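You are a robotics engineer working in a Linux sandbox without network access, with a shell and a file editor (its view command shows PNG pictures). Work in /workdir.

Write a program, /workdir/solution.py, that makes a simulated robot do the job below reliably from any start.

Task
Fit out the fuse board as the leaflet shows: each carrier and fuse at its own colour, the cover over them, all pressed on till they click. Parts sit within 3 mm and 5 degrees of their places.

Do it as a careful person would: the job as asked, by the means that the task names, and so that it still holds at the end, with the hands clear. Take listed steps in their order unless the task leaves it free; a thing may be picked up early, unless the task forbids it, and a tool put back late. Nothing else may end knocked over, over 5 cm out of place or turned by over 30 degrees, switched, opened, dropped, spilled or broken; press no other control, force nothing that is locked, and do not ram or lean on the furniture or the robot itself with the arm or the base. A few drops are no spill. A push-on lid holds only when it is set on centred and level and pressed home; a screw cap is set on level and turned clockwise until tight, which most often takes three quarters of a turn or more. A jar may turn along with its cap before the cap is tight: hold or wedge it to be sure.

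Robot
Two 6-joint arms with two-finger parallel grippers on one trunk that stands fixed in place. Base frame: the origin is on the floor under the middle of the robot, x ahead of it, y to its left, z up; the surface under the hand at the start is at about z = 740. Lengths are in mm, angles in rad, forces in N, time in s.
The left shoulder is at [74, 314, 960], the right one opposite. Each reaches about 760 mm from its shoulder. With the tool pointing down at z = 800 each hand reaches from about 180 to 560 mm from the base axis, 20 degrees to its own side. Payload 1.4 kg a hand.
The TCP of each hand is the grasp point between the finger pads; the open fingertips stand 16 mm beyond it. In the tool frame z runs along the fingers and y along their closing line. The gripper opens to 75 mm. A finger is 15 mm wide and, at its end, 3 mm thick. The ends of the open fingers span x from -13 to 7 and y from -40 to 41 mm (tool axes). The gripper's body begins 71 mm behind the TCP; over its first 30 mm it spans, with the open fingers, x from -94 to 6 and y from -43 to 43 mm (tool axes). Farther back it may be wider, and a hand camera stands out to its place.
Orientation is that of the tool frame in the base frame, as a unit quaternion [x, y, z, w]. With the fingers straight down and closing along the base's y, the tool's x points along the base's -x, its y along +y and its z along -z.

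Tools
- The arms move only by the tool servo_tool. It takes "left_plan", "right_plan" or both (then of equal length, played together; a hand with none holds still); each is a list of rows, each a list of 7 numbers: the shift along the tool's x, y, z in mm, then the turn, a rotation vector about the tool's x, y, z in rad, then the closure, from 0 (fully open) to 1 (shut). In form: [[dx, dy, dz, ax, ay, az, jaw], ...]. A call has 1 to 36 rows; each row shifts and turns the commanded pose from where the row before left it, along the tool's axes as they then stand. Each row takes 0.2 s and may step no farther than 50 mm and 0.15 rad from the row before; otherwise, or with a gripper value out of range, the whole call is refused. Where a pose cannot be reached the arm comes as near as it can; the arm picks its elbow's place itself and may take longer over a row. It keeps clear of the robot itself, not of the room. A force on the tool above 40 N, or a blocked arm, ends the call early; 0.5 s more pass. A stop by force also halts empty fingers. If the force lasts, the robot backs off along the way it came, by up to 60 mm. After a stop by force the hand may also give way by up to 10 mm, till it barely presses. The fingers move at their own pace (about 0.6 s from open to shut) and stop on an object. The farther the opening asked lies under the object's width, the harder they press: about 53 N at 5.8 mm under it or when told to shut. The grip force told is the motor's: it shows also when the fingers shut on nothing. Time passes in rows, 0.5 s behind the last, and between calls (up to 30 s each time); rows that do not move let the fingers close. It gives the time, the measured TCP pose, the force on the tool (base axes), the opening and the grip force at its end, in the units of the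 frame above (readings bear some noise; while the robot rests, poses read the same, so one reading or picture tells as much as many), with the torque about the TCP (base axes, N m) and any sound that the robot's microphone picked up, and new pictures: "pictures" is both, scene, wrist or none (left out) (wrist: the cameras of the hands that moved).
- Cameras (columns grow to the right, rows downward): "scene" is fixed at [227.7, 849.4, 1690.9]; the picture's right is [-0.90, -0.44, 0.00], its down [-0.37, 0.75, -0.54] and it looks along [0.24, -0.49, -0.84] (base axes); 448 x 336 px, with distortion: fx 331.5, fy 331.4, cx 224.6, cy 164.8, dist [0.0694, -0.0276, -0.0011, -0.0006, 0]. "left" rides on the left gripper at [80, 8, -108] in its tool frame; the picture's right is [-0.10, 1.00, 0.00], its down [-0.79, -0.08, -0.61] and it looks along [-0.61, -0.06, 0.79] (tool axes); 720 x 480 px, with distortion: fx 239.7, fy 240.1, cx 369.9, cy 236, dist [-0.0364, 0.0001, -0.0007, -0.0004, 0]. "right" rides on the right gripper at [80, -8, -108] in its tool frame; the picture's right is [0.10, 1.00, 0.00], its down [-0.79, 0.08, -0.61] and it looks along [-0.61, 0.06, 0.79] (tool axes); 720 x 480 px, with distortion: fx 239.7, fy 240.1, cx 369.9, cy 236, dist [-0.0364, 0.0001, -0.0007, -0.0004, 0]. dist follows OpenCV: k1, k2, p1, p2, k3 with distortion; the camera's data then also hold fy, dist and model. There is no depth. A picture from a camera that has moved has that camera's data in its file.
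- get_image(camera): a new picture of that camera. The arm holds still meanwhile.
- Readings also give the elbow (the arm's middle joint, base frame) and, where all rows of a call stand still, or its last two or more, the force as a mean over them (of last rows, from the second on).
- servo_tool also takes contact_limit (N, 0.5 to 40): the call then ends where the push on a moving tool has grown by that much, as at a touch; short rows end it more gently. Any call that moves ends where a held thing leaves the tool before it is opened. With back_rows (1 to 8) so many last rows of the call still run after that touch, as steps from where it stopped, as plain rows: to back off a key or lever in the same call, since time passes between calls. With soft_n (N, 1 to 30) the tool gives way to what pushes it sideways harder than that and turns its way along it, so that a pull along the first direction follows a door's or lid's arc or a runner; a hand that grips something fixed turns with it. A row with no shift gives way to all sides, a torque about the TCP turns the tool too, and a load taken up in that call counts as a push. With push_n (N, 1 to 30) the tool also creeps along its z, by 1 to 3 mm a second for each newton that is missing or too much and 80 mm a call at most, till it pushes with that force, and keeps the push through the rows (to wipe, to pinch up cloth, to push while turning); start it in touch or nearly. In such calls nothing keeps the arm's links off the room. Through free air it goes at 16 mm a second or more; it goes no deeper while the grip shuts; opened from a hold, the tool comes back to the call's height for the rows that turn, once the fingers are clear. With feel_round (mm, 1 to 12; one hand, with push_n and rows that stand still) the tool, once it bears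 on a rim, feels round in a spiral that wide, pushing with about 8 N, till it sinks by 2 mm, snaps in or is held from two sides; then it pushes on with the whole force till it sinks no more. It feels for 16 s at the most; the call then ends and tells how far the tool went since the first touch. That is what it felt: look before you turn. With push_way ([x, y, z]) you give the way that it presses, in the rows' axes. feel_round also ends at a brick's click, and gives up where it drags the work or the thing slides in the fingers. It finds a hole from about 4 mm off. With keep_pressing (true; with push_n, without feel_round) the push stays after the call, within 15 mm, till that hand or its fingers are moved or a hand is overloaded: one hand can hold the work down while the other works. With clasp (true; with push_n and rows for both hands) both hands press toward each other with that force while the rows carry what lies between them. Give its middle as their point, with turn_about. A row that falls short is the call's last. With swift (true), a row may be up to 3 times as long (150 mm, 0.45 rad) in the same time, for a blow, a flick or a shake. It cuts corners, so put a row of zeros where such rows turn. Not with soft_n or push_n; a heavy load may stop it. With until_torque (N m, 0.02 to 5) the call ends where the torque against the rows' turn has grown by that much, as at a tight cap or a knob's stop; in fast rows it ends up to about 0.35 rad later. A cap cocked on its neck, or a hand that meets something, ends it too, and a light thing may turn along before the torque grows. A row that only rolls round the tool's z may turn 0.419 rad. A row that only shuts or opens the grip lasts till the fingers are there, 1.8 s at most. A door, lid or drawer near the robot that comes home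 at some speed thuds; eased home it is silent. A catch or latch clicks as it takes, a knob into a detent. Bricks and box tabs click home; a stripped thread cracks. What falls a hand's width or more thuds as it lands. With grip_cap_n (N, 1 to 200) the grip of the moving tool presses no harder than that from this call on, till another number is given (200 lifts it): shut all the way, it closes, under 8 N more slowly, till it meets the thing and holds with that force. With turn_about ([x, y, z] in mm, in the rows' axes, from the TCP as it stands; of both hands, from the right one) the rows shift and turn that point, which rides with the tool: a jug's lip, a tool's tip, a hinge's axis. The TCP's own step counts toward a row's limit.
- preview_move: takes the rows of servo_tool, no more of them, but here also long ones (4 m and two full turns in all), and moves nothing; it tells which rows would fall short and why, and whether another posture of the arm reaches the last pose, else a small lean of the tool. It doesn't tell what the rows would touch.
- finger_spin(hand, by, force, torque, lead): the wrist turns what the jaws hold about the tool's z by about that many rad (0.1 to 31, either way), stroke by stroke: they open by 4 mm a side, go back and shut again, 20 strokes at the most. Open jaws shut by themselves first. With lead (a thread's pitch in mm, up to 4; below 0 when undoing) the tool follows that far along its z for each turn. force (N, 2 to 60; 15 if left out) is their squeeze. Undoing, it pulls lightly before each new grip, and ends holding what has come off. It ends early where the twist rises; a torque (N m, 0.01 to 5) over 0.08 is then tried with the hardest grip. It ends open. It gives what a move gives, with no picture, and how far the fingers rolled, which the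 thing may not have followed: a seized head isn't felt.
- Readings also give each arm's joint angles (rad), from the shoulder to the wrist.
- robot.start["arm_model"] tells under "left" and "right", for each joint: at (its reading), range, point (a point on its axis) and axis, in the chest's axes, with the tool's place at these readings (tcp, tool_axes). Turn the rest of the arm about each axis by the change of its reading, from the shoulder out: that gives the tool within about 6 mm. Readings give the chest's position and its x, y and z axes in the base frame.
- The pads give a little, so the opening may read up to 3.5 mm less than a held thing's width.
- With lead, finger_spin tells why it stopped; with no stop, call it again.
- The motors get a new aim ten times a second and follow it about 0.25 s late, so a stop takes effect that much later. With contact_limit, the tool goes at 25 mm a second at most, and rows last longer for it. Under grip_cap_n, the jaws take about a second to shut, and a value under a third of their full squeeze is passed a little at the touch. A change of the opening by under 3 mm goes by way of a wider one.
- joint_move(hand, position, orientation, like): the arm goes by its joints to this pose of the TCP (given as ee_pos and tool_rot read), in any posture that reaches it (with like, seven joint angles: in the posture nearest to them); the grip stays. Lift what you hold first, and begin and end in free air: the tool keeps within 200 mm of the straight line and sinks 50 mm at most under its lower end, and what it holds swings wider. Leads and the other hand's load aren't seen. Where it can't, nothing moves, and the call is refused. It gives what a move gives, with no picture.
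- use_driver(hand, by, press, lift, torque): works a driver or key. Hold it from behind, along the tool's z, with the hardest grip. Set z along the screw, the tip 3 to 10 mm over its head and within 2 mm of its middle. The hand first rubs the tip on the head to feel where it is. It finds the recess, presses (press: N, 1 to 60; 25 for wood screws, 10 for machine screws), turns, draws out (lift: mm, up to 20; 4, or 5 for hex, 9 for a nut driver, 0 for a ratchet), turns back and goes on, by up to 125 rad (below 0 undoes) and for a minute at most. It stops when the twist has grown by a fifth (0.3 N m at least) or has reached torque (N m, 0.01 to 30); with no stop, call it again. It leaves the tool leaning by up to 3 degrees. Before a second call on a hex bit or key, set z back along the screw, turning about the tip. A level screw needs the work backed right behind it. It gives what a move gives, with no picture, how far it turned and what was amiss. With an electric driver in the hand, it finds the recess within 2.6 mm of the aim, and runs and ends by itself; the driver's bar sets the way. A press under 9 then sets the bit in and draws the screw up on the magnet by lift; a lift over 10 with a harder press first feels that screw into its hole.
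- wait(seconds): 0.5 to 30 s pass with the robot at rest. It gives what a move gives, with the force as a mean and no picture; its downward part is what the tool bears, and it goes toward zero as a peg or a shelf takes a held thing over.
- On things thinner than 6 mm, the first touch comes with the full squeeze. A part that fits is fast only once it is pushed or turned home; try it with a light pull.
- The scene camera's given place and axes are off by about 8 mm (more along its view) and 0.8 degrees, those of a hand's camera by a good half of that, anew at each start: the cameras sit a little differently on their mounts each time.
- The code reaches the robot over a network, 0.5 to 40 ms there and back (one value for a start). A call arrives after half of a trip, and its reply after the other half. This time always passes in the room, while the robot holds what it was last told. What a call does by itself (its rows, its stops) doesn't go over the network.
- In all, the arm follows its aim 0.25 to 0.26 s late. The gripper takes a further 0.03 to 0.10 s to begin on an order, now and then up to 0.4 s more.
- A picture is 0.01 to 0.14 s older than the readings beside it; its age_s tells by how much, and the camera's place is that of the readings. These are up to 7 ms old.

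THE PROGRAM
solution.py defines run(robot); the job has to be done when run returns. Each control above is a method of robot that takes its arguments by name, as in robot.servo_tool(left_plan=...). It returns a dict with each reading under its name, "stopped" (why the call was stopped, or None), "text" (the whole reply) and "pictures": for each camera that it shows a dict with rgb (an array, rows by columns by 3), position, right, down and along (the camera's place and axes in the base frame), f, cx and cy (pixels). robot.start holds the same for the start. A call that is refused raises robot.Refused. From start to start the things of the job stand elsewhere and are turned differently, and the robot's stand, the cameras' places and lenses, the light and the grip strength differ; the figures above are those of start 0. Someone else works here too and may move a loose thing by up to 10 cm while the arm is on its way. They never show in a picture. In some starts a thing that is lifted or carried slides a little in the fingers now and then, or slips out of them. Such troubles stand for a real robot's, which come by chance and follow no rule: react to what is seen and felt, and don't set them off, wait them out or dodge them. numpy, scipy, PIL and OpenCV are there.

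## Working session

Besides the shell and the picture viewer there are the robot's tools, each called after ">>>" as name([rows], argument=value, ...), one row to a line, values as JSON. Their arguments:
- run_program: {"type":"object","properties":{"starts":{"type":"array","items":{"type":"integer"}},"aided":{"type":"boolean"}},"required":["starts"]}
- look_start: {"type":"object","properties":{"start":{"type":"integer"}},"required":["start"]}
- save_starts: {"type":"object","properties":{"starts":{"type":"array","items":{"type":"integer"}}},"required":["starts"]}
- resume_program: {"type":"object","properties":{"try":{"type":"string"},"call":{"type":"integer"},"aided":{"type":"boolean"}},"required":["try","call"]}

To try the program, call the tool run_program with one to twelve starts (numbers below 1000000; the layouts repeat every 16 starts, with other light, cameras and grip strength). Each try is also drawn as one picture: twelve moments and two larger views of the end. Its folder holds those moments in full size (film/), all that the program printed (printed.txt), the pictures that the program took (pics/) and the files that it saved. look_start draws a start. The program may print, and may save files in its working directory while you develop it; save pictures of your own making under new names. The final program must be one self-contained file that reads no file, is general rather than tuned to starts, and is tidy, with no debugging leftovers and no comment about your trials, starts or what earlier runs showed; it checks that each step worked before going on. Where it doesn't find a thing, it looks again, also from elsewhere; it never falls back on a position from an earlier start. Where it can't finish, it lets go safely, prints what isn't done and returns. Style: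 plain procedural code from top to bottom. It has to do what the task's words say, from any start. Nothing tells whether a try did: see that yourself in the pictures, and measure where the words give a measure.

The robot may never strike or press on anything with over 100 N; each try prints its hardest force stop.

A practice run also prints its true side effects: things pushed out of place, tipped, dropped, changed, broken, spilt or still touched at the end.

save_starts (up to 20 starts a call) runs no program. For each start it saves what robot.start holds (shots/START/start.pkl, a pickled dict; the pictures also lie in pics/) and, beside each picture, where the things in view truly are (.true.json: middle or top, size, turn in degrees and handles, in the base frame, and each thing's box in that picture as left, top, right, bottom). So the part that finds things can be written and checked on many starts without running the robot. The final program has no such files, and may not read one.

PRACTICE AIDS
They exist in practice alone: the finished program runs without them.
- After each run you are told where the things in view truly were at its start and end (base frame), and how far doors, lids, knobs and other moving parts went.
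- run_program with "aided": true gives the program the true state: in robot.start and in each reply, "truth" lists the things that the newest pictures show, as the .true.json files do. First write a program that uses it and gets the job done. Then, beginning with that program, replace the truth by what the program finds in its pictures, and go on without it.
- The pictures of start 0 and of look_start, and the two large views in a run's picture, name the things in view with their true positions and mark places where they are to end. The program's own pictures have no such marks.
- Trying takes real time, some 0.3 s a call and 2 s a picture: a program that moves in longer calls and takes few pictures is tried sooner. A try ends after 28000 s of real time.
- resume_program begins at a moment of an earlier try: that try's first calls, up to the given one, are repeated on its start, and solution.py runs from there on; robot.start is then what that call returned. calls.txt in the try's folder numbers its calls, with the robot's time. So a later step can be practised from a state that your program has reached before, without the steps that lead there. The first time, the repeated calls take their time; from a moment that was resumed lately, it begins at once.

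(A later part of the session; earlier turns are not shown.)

```bash
cd /workdir; ls; ls p src; wc -l p/*; cat p/01_head.py p/02_geom.py p/03_kin.py p/04_move.py
```

```text
V.pkl
V2.pkl
boards.pkl
boards2.pkl
cal
dev.py
dev.txt
fing.pkl
layouts.pkl
lm.py
mont.py
p
pics
runs
shots
solution.py
src
start0
t1.py
t10.py
t11.py
t12.py
t13.py
t14.py
t15.py
t2.py
t20.py
t21.py
t22.py
t23.py
t24.py
t25.py
t26.py
t27.py
t28.py
t29.py
t3.py
t30.py
t31.py
t32.py
t4.py
t5.py
t6.py
t7.py
t8.py
t9.py
v
worlds.pkl
p:
01_head.py
02_geom.py
03_kin.py
04_move.py
05_cam.py
06_board.py
07_parts.py
08_scene.py

src:
dev2.py
e1.py
e2.py
e3.py
e4.py
e5.py
e6.py
e7.py
kin.py
log.py
vis0.py
   26 p/01_head.py
   78 p/02_geom.py
   92 p/03_kin.py
   92 p/04_move.py
  169 p/05_cam.py
  107 p/06_board.py
  164 p/07_parts.py
  117 p/08_scene.py
  845 total
"""Fit out the fuse board: four carriers, then four fuses, then the cover.

Lengths are in mm and angles in rad. Poses are 4 x 4 matrices in a frame that is the robot's base
frame raised to the table top. The readings of the arms are a few degrees off, so both arms are
first calibrated on the board; every grasp and every insertion is then guided by the hand cameras.
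"""
import itertools
from types import SimpleNamespace

import cv2
import numpy as np
from scipy.linalg import block_diag
from scipy.optimize import least_squares
from scipy.spatial import ConvexHull
from scipy.spatial.transform import Rotation

X, Y, Z = np.eye(3)
CORNERS = np.array(list(itertools.product((-1.0, 1.0), repeat=3)))
TABLE_HEIGHT = 740.0
COLOURS = ("green", "yellow", "red", "blue")


class Trouble(Exception):
    """A step did not work out."""


# ---------------------------------------------------------------- poses

def pose(shift=(0, 0, 0), turn=(0, 0, 0)):
    """Pose from a shift and a rotation vector; both may be stacked."""
    shift, turn = np.broadcast_arrays(np.asarray(shift, float), np.asarray(turn, float))
    T = np.zeros(shift.shape[:-1] + (4, 4))
    T[..., :3, :3] = Rotation.from_rotvec(turn.reshape(-1, 3).copy()).as_matrix().reshape(T[..., :3, :3].shape)
    T[..., :3, 3] = shift
    T[..., 3, 3] = 1
    return T


def as_vector(T):
    """Shift and rotation vector of a pose."""
    turn = Rotation.from_matrix(T[..., :3, :3].reshape(-1, 3, 3)).as_rotvec()
    return np.concatenate([T[..., :3, 3], turn.reshape(T.shape[:-2] + (3,))], -1)


def inverse(T):
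    U = T.copy()
    U[..., :3, :3] = np.swapaxes(T[..., :3, :3], -1, -2)
    U[..., :3, 3:] = -U[..., :3, :3] @ T[..., :3, 3:]
    return U


def apply(T, points):
    """Rows of points carried by a pose, or by each of a stack of poses."""
    return np.asarray(points, float) @ np.swapaxes(T[..., :3, :3], -1, -2) + T[..., None, :3, 3]


def between(A, B, share):
    """The poses at the given shares of the straight way from A to B."""
    step = np.multiply.outer(share, as_vector(inverse(A) @ B))
    return A @ pose(step[..., :3], step[..., 3:])


def raised(T, height):
    return pose(np.multiply.outer(height, Z)) @ T


def length(vectors):
    return np.linalg.norm(vectors, axis=-1)


def unit(vectors):
    return vectors / np.maximum(length(vectors), 1e-9)[..., None]


def grid(xs, ys, height, spacing):
    x, y = np.meshgrid(np.arange(*xs, spacing), np.arange(*ys, spacing))
    return np.stack([x, y, np.full(x.shape, height)], -1).astype(float)


def box(T, low, high):
    """A box, given by two corners in the frame T, as (pose of its middle, half sizes)."""
    return T @ pose(np.add(low, high) / 2), np.subtract(high, low) / 2


def distance(points, boxes):
    """Distance of points from the nearest box; negative inside."""
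    nearest = np.full(points.shape[:-1], 1e3)
    for T, half in boxes:
        beyond = abs((points - T[:3, 3]) @ T[:3, :3]) - half
        nearest = np.minimum(nearest, length(np.maximum(beyond, 0)) + np.minimum(beyond.max(-1), 0))
    return nearest


def behind(points, eye, boxes):
    """Which points the boxes hide from the eye."""
    hidden = np.zeros(len(points), bool)
    for T, half in boxes:
        start = apply(inverse(T), points)
        way = apply(inverse(T), [eye]) - start + 1e-9
        near, far = np.sort([(-half - start) / way, (half - start) / way], axis=0)
        hidden |= (far.min(1) > np.maximum(near.max(1), 0)) & (near.max(1) < 1)
    return hidden


# ---------------------------------------------------------------- arm model

SHOULDER = np.array([60.0, 300.0, 0.0])          # of the left arm, from the chest
LINKS = np.array([(0, 0, 0), (20, 0, 0), (0, 0, 264), (-60, 0, 245), (0, 0, 73.9), (0, 0, 0), (44, 0, 166.4)])
AXES = np.array([Z, Y, Y, Y, X, Z])
LOWEST = np.array([-1.5, -0.9, 0.27, -1.5, -1.5, -2.02])
HIGHEST = np.array([1.5, 2.02, 2.9, 1.5, 1.5, 2.02])
DROOP = np.array([0, 2, 1.5, 10, 0, 0]) * 1e-5     # unread give of the joints, rad per mm of lever


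def forward(q):
    """Tool pose relative to the shoulder."""
    T = np.eye(4)
    for i in range(6):
        T = T @ pose(LINKS[i], np.multiply.outer(q[..., i], AXES[i]))
    return T @ pose(LINKS[6])


def backward(T):
    """Elbow-up joints for tool poses relative to the shoulder; NaN beyond the arm's length."""
    wrist = T[..., :3, 3] - T[..., :3, :3] @ LINKS[6]
    swing = np.arctan2(wrist[..., 1], wrist[..., 0])
    outward = np.cos(swing) * T[..., 0, 2] + np.sin(swing) * T[..., 1, 2]
    across = np.cos(swing)[..., None] * T[..., 1, :3] - np.sin(swing)[..., None] * T[..., 0, :3]
    pitch = np.arctan2(outward, T[..., 2, 2]) % (2 * np.pi)
    out = length(wrist[..., :2]) - LINKS[1, 0] - LINKS[4, 2] * np.sin(pitch)
    up = wrist[..., 2] - LINKS[4, 2] * np.cos(pitch)
    upper, fore = length(LINKS[2:4])
    with np.errstate(invalid="ignore"):
        bend = np.arccos((out ** 2 + up ** 2 - upper ** 2 - fore ** 2) / (2 * upper * fore))
    shoulder = np.arctan2(out, up) - np.arctan2(fore * np.sin(bend), upper + fore * np.cos(bend))
    elbow = bend - np.arctan2(LINKS[3, 0], LINKS[3, 2])
    return np.stack([swing, shoulder, elbow, pitch - shoulder - elbow, -np.arcsin(np.clip(across[..., 2], -1, 1)),
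                     np.arctan2(across[..., 0], across[..., 1])], -1)


def levers(q):
    """How far out the weight lies that each joint bears."""
    out = np.sin(np.cumsum(q[..., 1:4], -1) - [0, 0.24, 0]) * [528, 252, 110]
    return out @ np.tril(np.ones((3, 3))) @ np.eye(6)[1:4]


def tool_at(arm, q):
    """Where the tool truly is at these joint readings."""
    return arm.base @ forward(q + arm.zero + DROOP * levers(q))


def joints_for(arm, T):
    """The joint readings at which the tool truly is at T."""
    q = backward(inverse(arm.base) @ T) - arm.zero
    return q - DROOP * levers(q)


def slack(q):
    """How far the joints are from their nearest stop; negative where out of reach."""
    return np.nan_to_num(np.minimum(q - LOWEST, HIGHEST - q).min(-1), nan=-1.0)


def jacobian(arm, q, point):
    """Shift of a point that rides with the tool, and turn of the tool, for each joint."""
    T, columns = arm.base, []
    for link, axis, angle in zip(LINKS, AXES, q + arm.zero):
        T = T @ pose(link, axis * angle)
        columns.append(np.r_[np.cross(T[:3, :3] @ axis, point - T[:3, 3]), T[:3, :3] @ axis])
    return np.array(columns).T


def read_pose(arm):
    turn = Rotation.from_quat(arm.reply[arm.name + "_tool_rot"]).as_rotvec()
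    return pose(arm.reply[arm.name + "_ee_pos"] - arm.shoulder, turn)


def take_readings(arm, reply):
    """Store a reply; the coarse joint readings are refined with the finer TCP reading."""
    arm.reply, arm.gap = reply, reply[arm.name + "_finger_gap"]
    j = reply[arm.name + "_joint angles"]
    q = np.array([j[0], j[1], j[3], j[4], j[5] - np.pi / 2, j[6]]) * [-arm.side, 1, 1, 1, -arm.side, -arm.side]
    places = forward(q + np.vstack([np.zeros(6), np.eye(6) * 1e-4]))[:, :3, 3]
    rates = (places[1:] - places[0]) / 1e-4
    arm.q = q + rates @ np.linalg.solve(rates.T @ rates + 1e3 * np.eye(3), read_pose(arm)[:3, 3] - places[0])


def new_arm(robot, name, side):
    arm = SimpleNamespace(robot=robot, name=name, side=side, zero=np.zeros(6), mount=None, jaw=0.0, clicks=0,
                          balance=np.ones(3, np.float32), load=None)
    arm.shoulder = np.round(robot.start["chest position"]) + SHOULDER * [1, side, 1]
    arm.base = pose(arm.shoulder - TABLE_HEIGHT * Z)
    take_readings(arm, robot.start)
    arm.command, arm.aim, arm.stickiness = read_pose(arm), arm.q, np.zeros((2, 6))
    return arm



# ---------------------------------------------------------------- driving the soft joints

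FRICTION = np.array([9, 4, 4, 12, 14, 14]) * 1e-3         # lead of the command at which an unloaded joint slips
FRICTION_RISE = np.array([0, 4.1, 4, 9, 0, 0]) * 1e-5     # and what each mm of lever adds to it
SAG = np.array([0, -5, -3, 0, 0, 0]) * 1e-3               # lead that makes up for uncompensated weight
STIFFNESS = np.array([80, 80, 80, 10, 10, 10]) * 1e3      # N mm / rad


def play(arm, commands, gap=None, picture=False):
    """Lead the command through these joint values, a row each. False if the robot stopped early."""
    if gap is not None:
        arm.jaw = float(np.clip(1 - gap / 75, 0, 1))
    rows = []
    for T in forward(np.array(commands) + SAG):
        parts = 2
        while parts > 1:
            step = as_vector(inverse(arm.command) @ T)
            parts = np.ceil(max(length(step[:3]) / 49, length(step[3:]) / 0.147, 1))
            row = np.r_[np.round(step[:3] / parts, 1), np.round(step[3:] / parts, 3), arm.jaw]
            arm.command = arm.command @ pose(row[:3], row[3:6])
            rows.append(row.tolist())
    arm.aim = commands[-1]
    while rows:
        plan, rows = rows[:36], rows[36:]
        reply = arm.robot.servo_tool(**{arm.name + "_plan": plan}, pictures="wrist" if picture and not rows else "none")
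        take_readings(arm, reply)
        arm.clicks += any(sound in str(reply.get("heard")) for sound in ("snap", "click"))
        if reply["stopped"]:
            arm.command, arm.aim = read_pose(arm), arm.q
            return False
    return True


def lead(arm, q, step):
    """How far the command has to be ahead of each joint for it to move this way."""
    return np.sign(step) * (FRICTION + FRICTION_RISE * abs(levers(q)) + np.where(step > 0, *arm.stickiness))


def follow(arm, path, **options):
    """Move along joint values, with the command ahead by just the friction."""
    steps = np.diff(np.vstack([arm.q, path]), axis=0)
    leads = lead(arm, path, steps) * np.clip(abs(steps) * len(path) / 0.004, 0, 1)
    ahead = path + leads
    return play(arm, [arm.q + 0.8 * leads[0], *ahead, ahead[-1], path[-1] + 0.5 * leads[-1]], **options)


def glide(arm, T, pace=8.0, **options):
    """Move the tool straight to T at so many mm a row."""
    now = tool_at(arm, arm.q)
    step = as_vector(inverse(now) @ T)
    count = int(max(length(step[:3]), length(step[3:]) * 200) / pace) + 2
    path = joints_for(arm, between(now, T, np.arange(1, count + 1) / count))
    if slack(path[-1]) < -0.02:
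        raise Trouble("a pose is out of reach")
    return follow(arm, path[slack(path) >= -0.02], **options)


def nudge(arm, step, **options):
    """A short pulse beyond the friction: steps finer than those of a joint that sticks and slips."""
    before = arm.q
    pulse = before + lead(arm, before, step) + 1.2 * step
    play(arm, [pulse, pulse, before + step], **options)
    missing = np.clip((step - (arm.q - before)) * np.sign(step), -0.003, 0.003)
    arm.stickiness = np.clip(arm.stickiness + 0.5 * missing * [step > 0, step < 0], -0.008, 0.008)


def settle(arm, T, point, tolerance, rounds=8):
    """Nudge until a point of the tool is within tolerance of where it is at T, with little twist."""
    for _ in range(rounds):
        now = tool_at(arm, arm.q)
        place = apply(now, [point])[0]
        weights = np.array([1, 1, 0.4, 25, 25, 30])
        miss = np.r_[apply(T, [point])[0] - place, as_vector(T @ inverse(now))[3:]] * weights
        if length(miss) < tolerance:
            return True
        rates = jacobian(arm, arm.q, place) * weights[:, None]
        choices = []
        for used in itertools.product((0, 1), repeat=6):
            step = np.linalg.lstsq(rates * used, miss, rcond=None)[0] * used
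            scatter = (np.array([1.5, 2.5, 2.5, 1.2, 1.2, 1.5]) / 1000 + 0.15 * abs(step)) * used
            choices.append((np.square(miss - rates @ step).sum() + np.square(rates * scatter).sum(), step))
        nudge(arm, min(choices[1:], key=lambda choice: choice[0])[1])
    return False


def push(arm, point, force, rows=4, **options):
    """Build up a force at a point of the tool by asking each joint for its share of the torque."""
    torque = force @ jacobian(arm, arm.q, apply(tool_at(arm, arm.q), [point])[0])[:3]
    aim = arm.q + torque / STIFFNESS + lead(arm, arm.q, torque) * [0, 1, 0, 0, 0, 0]
    return play(arm, np.linspace(arm.aim, aim, rows + 1)[1:], **options)
```

```bash
cd /workdir; cat p/05_cam.py p/06_board.py
```

```text
# ---------------------------------------------------------------- pictures

# Outline of the finger on the +y side as the hand camera sees it, with y counted from its pad.
FINGER_OUTLINE = np.array([(-58, 0, -60), (-42, 0, -35), (-19.3, 0, 0), (-5.3, 0, 16), (5.4, 0, 16), (5.4, 1.5, 16),
                           (7.2, 6.2, -13), (7.6, 23, -54), (7.6, 23, -64)])
PALM_OUTLINE = np.array([(9, -62, -62), (9, 62, -62), (-10, 42, -125), (-10, -42, -125)])


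def new_view(arm, picture):
    """A hand camera's picture with the state of the arm and the camera's calibrated pose."""
    if arm.mount is None:
        turn = Rotation.from_matrix(np.c_[picture["right"], picture["down"], picture["along"]]).as_rotvec()
        arm.mount = inverse(forward(arm.q)) @ pose(picture["position"] - arm.shoulder, turn)
    return SimpleNamespace(rgb=picture["rgb"] * arm.balance, focal=np.array([picture["f"], picture["fy"]]),
                           centre=np.array([picture["cx"], picture["cy"]]), lens=np.array(picture["dist"], float),
                           arm=arm, q=arm.q, gap=arm.gap, camera=tool_at(arm, arm.q) @ arm.mount, clear=None)


def project(view, points):
    """Pixels of points; those outside the lens's field land far off the picture."""
    local = (np.asarray(points, float) - view.camera[:3, 3]) @ view.camera[:3, :3]
    depth = np.maximum(local[..., 2], length(local[..., :2]) / 2.8 + 1e-6)
    x, y = local[..., 0] / depth, local[..., 1] / depth
    k1, k2, p1, p2, k3 = view.lens
    r = x * x + y * y
    gain = 1 + r * (k1 + r * (k2 + r * k3))
    return view.centre + view.focal * np.stack([x * gain + 2 * p1 * x * y + p2 * (r + 2 * x * x),
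                                                y * gain + 2 * p2 * x * y + p1 * (r + 2 * y * y)], -1)


def rays(view, pixels):
    ideal = (np.reshape(pixels, (-1, 1, 2)) - view.centre) / view.focal
    flat = cv2.undistortPointsIter(ideal, np.eye(3), view.lens, None, None, (3, 20, 1e-6))[:, 0]
    return unit(np.c_[flat, np.ones(len(flat))] @ view.camera[:3, :3].T)


def on_level(view, pixels, height):
    """Where the rays of these pixels come down to a height."""
    eye, ways = view.camera[:3, 3], rays(view, pixels)
    return eye + ways * ((height - eye[2]) / np.minimum(ways[:, 2:], -1e-3))


def sample(image, pixels):
    """Values of an image between its pixels; zero outside it."""
    flat = np.float32(pixels).reshape(-1, 2)
    rows = np.resize(flat, (len(flat) // 256 + 1, 256, 2))
    values = cv2.remap(np.asarray(image, np.float32), rows, None, cv2.INTER_LINEAR)
    return values.reshape((-1,) + image.shape[2:])[:len(flat)].reshape(np.shape(pixels)[:-1] + image.shape[2:])


def finger_outlines(gap):
    return [(FINGER_OUTLINE + Y * gap / 2) * [1, side, 1] for side in (-1, 1)]


def clear_mask(view):
    """The pixels that show neither the gripper nor the picture's rim."""
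    if view.clear is None:
        view.clear = np.zeros(view.rgb.shape[:2], np.uint8)
        view.clear[4:-4, 4:-4] = 1
        for outline in finger_outlines(view.gap) + [PALM_OUTLINE]:
            pixels = [np.int32(np.round(project(view, apply(view.camera @ inverse(view.arm.mount), outline))))]
            cv2.polylines(cv2.fillPoly(view.clear, pixels, 0), pixels, True, 0, 5)
    return view.clear


def in_sight(view, points, boxes=()):
    return (sample(clear_mask(view), project(view, points)) > 0.99) & ~behind(points, view.camera[:3, 3], boxes)


def along_lines(starts, ends, spacing, margin):
    """Points along straight edges, a margin short of their ends, and the edges' directions."""
    points, ways = [], []
    for start, end in zip(np.asarray(starts, float), np.asarray(ends, float)):
        span, way = length(end - start), unit(end - start)
        steps = np.linspace(margin, span - margin, int(span / spacing) + 2)
        points.append(start + steps[:, None] * way)
        ways.append(np.tile(way, (len(steps), 1)))
    return np.vstack(points), np.vstack(ways)


def any_edge(profiles):
    return length(np.gradient(profiles, axis=1))


def find_edges(view, points, ways, reach, strength):
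    """Search across projected edges: the normals, the offset of the best edge and its strength."""
    pixels = project(view, points)
    normals = unit(project(view, points + ways) - pixels)[:, ::-1] * [1, -1]
    steps = np.arange(-reach - 1, reach + 1.01, 0.5)
    profiles = sample(view.rgb, pixels[:, None] + steps[:, None] * normals[:, None])
    response = strength(cv2.GaussianBlur(profiles, (5, 1), 1.0))
    best = (response * (1 - 0.5 * (steps / reach) ** 2))[:, 2:-2].argmax(1) + 2
    before, peak, after = (response[np.arange(len(best)), best + i] for i in (-1, 0, 1))
    fine = 0.5 * (before - after) / np.minimum(before - 2 * peak + after, -1e-6)
    return normals, steps[best] + 0.5 * np.clip(fine, -1, 1), peak * (abs(fine) < 1)


def doubt(shift, turn):
    """Covariance of a pose from its spread along and about its own axes."""
    return np.diag(np.r_[np.ones(3) * shift, np.ones(3) * turn] ** 2)


def fit_edges(view, prior, spread, outline, reaches, strength=any_edge, faintest=3.0, bleed=0.01):
    """Fit a pose, from a prior and its covariance, so that the outline lies on the picture's edges.

    outline(T) gives edge points and their directions in the thing's frame; the whole outline may
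    seem wider or narrower by about bleed pixels. The result holds the pose, its covariance, and the
    number and share of the points that lie on an edge.
    """
    T, stiffness = prior, np.linalg.inv(block_diag(spread, bleed ** 2))
    for reach in reaches:
        local, ways = outline(T)
        if len(local) < 6:
            return SimpleNamespace(pose=prior, spread=spread, hits=0, share=0.0)
        points = apply(T, local)
        normals, offsets, peaks = find_edges(view, points, ways @ T[:3, :3].T, reach, strength)
        moved = project(view, points[:, None] + T[:3, :3].T * 0.01) - project(view, points)[:, None]
        slopes = (moved * normals[:, None]).sum(2) * 100
        rates = np.c_[slopes, np.cross(local, slopes), np.ones(len(local))]
        step, away = np.zeros(7), np.r_[as_vector(inverse(prior) @ T), 0]
        for scale in np.array([1, 0.6, 0.4, 0.25, 0.2, 0.2]) * reach:
            weights = (peaks > faintest) / (1 + ((offsets - rates @ step) / scale) ** 2) / (1.3 + scale ** 2)
            information = (rates.T * weights) @ rates + stiffness
            step = np.linalg.solve(information, (rates.T * weights) @ offsets - stiffness @ away)
        T = T @ pose(step[:3], step[3:6])
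    hits = ((peaks > faintest) & (abs(offsets - rates @ step) < 0.7)).sum()
    return SimpleNamespace(pose=T, spread=np.linalg.inv(information)[:6, :6], hits=hits, share=hits / len(local))


def calibrate_camera(arm, views):
    """Find how the camera sits on the hand from the open, dark fingers, and make the table look grey."""
    shadow = SimpleNamespace(**vars(views[0]))
    brightest = np.max([view.rgb.max(2) / np.median(view.rgb.max(2)) for view in views], 0)
    shadow.rgb, shadow.camera = np.dstack([np.minimum(brightest, 1.05) * 200] * 3), arm.mount
    left, right = finger_outlines(shadow.gap)
    edges = along_lines([*left[2:], *right[1:-1]], [*left[1:-1], *right[2:]], 5, 0.5)
    fit = fit_edges(shadow, np.eye(4), doubt(5, 0.006), lambda T: edges, (40, 25, 12, 6, 3, 2),
                    lambda profiles: np.gradient(profiles[..., 0], axis=1))
    arm.mount = arm.finger_mount = inverse(fit.pose) @ arm.mount if fit.share > 0.4 else arm.mount
    table, shown = grid((300, 620), (-300, 700), 0, 20).reshape(-1, 3), []
    for view in views:
        view.camera = tool_at(arm, view.q) @ arm.mount
        shown.extend(sample(view.rgb, project(view, table))[in_sight(view, table)])
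    arm.balance = np.float32(TABLE_GREY / np.percentile(shown, 60, axis=0))
    for view in views:
        view.rgb *= arm.balance


# ---------------------------------------------------------------- colours

TABLE_GREY = 170.0
# Hue and its tolerance in degrees, and the least saturation, once the table has been made grey.
TINTS = {"green": (130, 35, 0.3), "yellow": (52, 10, 0.42), "red": (358, 13, 0.45), "blue": (222, 20, 0.5),
         "brown": (24, 9, 0.6), "brass": (36, 11, 0.5), "wood": (20, 22, 0.12)}


def has_tint(rgb, colour):
    hue, tolerance, least = TINTS[colour]
    h, s, v = cv2.split(cv2.cvtColor(rgb / TABLE_GREY, cv2.COLOR_RGB2HSV))
    return (abs((h - hue + 180) % 360 - 180) < tolerance) & (s > least) & (s * v > least / 4)


def patches(view, colour):
    """Middles and areas of the patches of one colour."""
    mask = cv2.morphologyEx(has_tint(view.rgb, colour) * clear_mask(view), cv2.MORPH_CLOSE, np.ones((5, 5)))
    _, _, stats, middles = cv2.connectedComponentsWithStats(mask)
    big = 1 + np.flatnonzero(stats[1:, cv2.CC_STAT_AREA] >= 6)
    return middles[big], stats[big, cv2.CC_STAT_AREA]

# ---------------------------------------------------------------- the board

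# The board's frame lies on the table under the middle of the four blocks, x from green to blue.
BLOCK_X = np.array([-81.0, -27.0, 27.0, 81.0])
BLOCK_TOP, PLATE_TOP, LABEL_Y = 36.7, 18.7, -58.25
MARKS = np.array([(x, 0, BLOCK_TOP) for x in BLOCK_X] + [(x, LABEL_Y, PLATE_TOP) for x in BLOCK_X])


def rectangle(middle, half_x, half_y, spacing, solid):
    """Rows of edge point, direction, and whether a wall drops away under the edge."""
    corners = middle + np.array([(-1, -1, 0), (1, -1, 0), (1, 1, 0), (-1, 1, 0)]) * [half_x, half_y, 0]
    points, ways = along_lines(corners, np.roll(corners, -1, 0), spacing, 3)
    return np.c_[points, ways, np.full(len(points), solid)]


BOARD_EDGES = np.vstack([rectangle(mark, 17.1, 38.1, 8, 1) for mark in MARKS[:4]]
                        + [rectangle(mark, 12.8, 6.8, 8, 0) for mark in MARKS[:4]]
                        + [rectangle(mark, 23.15, 10.65, 8, 0) for mark in MARKS[4:]]
                        + [rectangle(np.array([0, -9.5, PLATE_TOP]), 124.3, 65, 10, 1)])


def board_boxes(T):
    return ([box(T, (x - 18, -39, 0), (x + 18, 39, BLOCK_TOP - 0.2)) for x in BLOCK_X]
            + [box(T, (-125, -75, 0), (125, 56, PLATE_TOP - 0.2))])


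def fit_board(view, T, spread, reaches, boxes=()):
    """Edge fit of the board; None unless most of what should be seen of it is seen."""
    def outline(T):
        points, ways, solid = BOARD_EDGES[:, :3], BOARD_EDGES[:, 3:6], BOARD_EDGES[:, 6] > 0
        eye = (inverse(T) @ view.camera)[:3, 3]
        wall_in_view = solid & (((eye - points) * np.cross(ways, Z)).sum(1) > 0)
        keep = ~wall_in_view & in_sight(view, apply(T, points), [*board_boxes(T), *boxes])
        return points[keep], ways[keep]

    fit = fit_edges(view, T, spread, outline, reaches, faintest=4.0)
    marks = apply(fit.pose, MARKS + [0, 0, 0.3] + np.outer(np.arange(8) // 4, [0, -8.5, 0]))
    right = [has_tint(sample(view.rgb, project(view, marks[i]) + CORNERS[None, ::2, :2]), COLOURS[i % 4]).any()
             for i in np.flatnonzero(in_sight(view, marks, [*board_boxes(fit.pose), *boxes]))]
    return fit if fit.hits > 50 and fit.share > 0.66 and 2 * sum(right) >= len(right) else None


def search_board(view, boxes=()):
    """Find the board anywhere in a picture by its rows of coloured stripes and labels."""
    middles = [patches(view, colour)[0] for colour in COLOURS]
    guesses = {}
    for first, second in itertools.combinations(range(8), 2):
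        if first // 4 != second // 4 or not (len(middles[first % 4]) and len(middles[second % 4])):
            continue
        for a, b in itertools.product(*(on_level(view, middles[i % 4], MARKS[i, 2]) for i in (first, second))):
            scale = length(b - a) / length(MARKS[second] - MARKS[first])
            if 0.65 < scale < 1.5:
                T = pose(a, Z * np.arctan2(*(b - a)[1::-1]))
                expected = project(view, apply(T, (MARKS - MARKS[first]) * scale))
                pairs = tuple((i, j) for i in range(8) for j, miss in enumerate(length(middles[i % 4] - expected[i]))
                              if miss < 0.3 * length(expected[1] - expected[2]))
                guesses[pairs] = T @ pose(-MARKS[first])
    fits = []
    for pairs in sorted(guesses, key=lambda pairs: -len(dict(pairs)))[:12]:
        if len(dict(pairs)) < 3 or any(fit.share > 0.8 for fit in fits):
            break
        marks, pixels = MARKS[[i for i, _ in pairs]], [middles[i % 4][j] for i, j in pairs]

        def shifted(x):
            return view.camera @ pose(x[:3] * 60, x[3:] * 0.08) @ inverse(view.camera) @ guesses[pairs]

        x = least_squares(lambda x: np.r_[(project(view, apply(shifted(x), marks)) - pixels).ravel(), x],
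                          np.zeros(6), loss="soft_l1", max_nfev=25).x
        fit = fit_board(view, shifted(x), doubt(25, 0.1), (6, 4, 3, 2, 2), boxes)
        if fit and fit.pose[2, 2] > 0.97 and abs(fit.pose[2, 3]) < 80:
            fits.append(fit)
    return max(fits, key=lambda fit: fit.hits, default=None)


def calibrate(world, views):
    """Fit both arms' base poses and joint zeros, and the board's pose, to sightings of the board."""
    spread = np.array([10, 4, 7, 0.006, 0.01, 0.008, 0.012, 0.02, 0.06, 0.03, 0.06, 0.003, 0.003, 0.003])
    sightings = []
    for arm in world.arms:
        own = [view for view in views if view.arm is arm]
        weights = []
        for view in own:
            T = inverse(view.board)
            lever = np.block([[T[:3, :3], np.cross(T[:3, 3], T[:3, :3].T).T], [np.zeros((3, 3)), T[:3, :3]]])
            play = lever * [0.7, 0.7, 0.7, 0.003, 0.003, 0.003]
            weights.append(np.linalg.inv(np.linalg.cholesky(view.spread + play @ play.T)))
        sightings.append((np.reshape([view.q for view in own], (-1, 6)),
                          np.reshape([view.board for view in own], (-1, 4, 4)), np.reshape(weights, (-1, 6, 6))))

    def misses(x):
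        world.board = pose([*x[:2] * 10, 0], Z * x[2] / 30)
        result = [x[3:]]
        for arm, errors, (q, seen, weights) in zip(world.arms, x[3:].reshape(2, -1) * spread, sightings):
            arm.base = pose(arm.shoulder - TABLE_HEIGHT * Z + errors[:3], errors[3:6] - 0.018 * Y)
            arm.zero, arm.mount = np.r_[0, errors[6:11]], pose(turn=errors[11:]) @ arm.finger_mount
            miss = as_vector(inverse(tool_at(arm, q) @ arm.mount @ seen) @ world.board) if len(q) else q
            result.append(np.einsum("nij,nj->ni", weights, miss).ravel())
        return np.concatenate(result)

    nearest = min(views, key=lambda view: length(view.board[:3, 3]))
    T = nearest.camera @ nearest.board
    x = np.r_[T[:2, 3] / 10, np.arctan2(T[1, 0], T[0, 0]) * 30, np.zeros(2 * len(spread))]
    for loss in ("soft_l1", "cauchy"):
        x = least_squares(misses, x, loss=loss, f_scale=3, max_nfev=30).x
    world.misses = misses(x)
```

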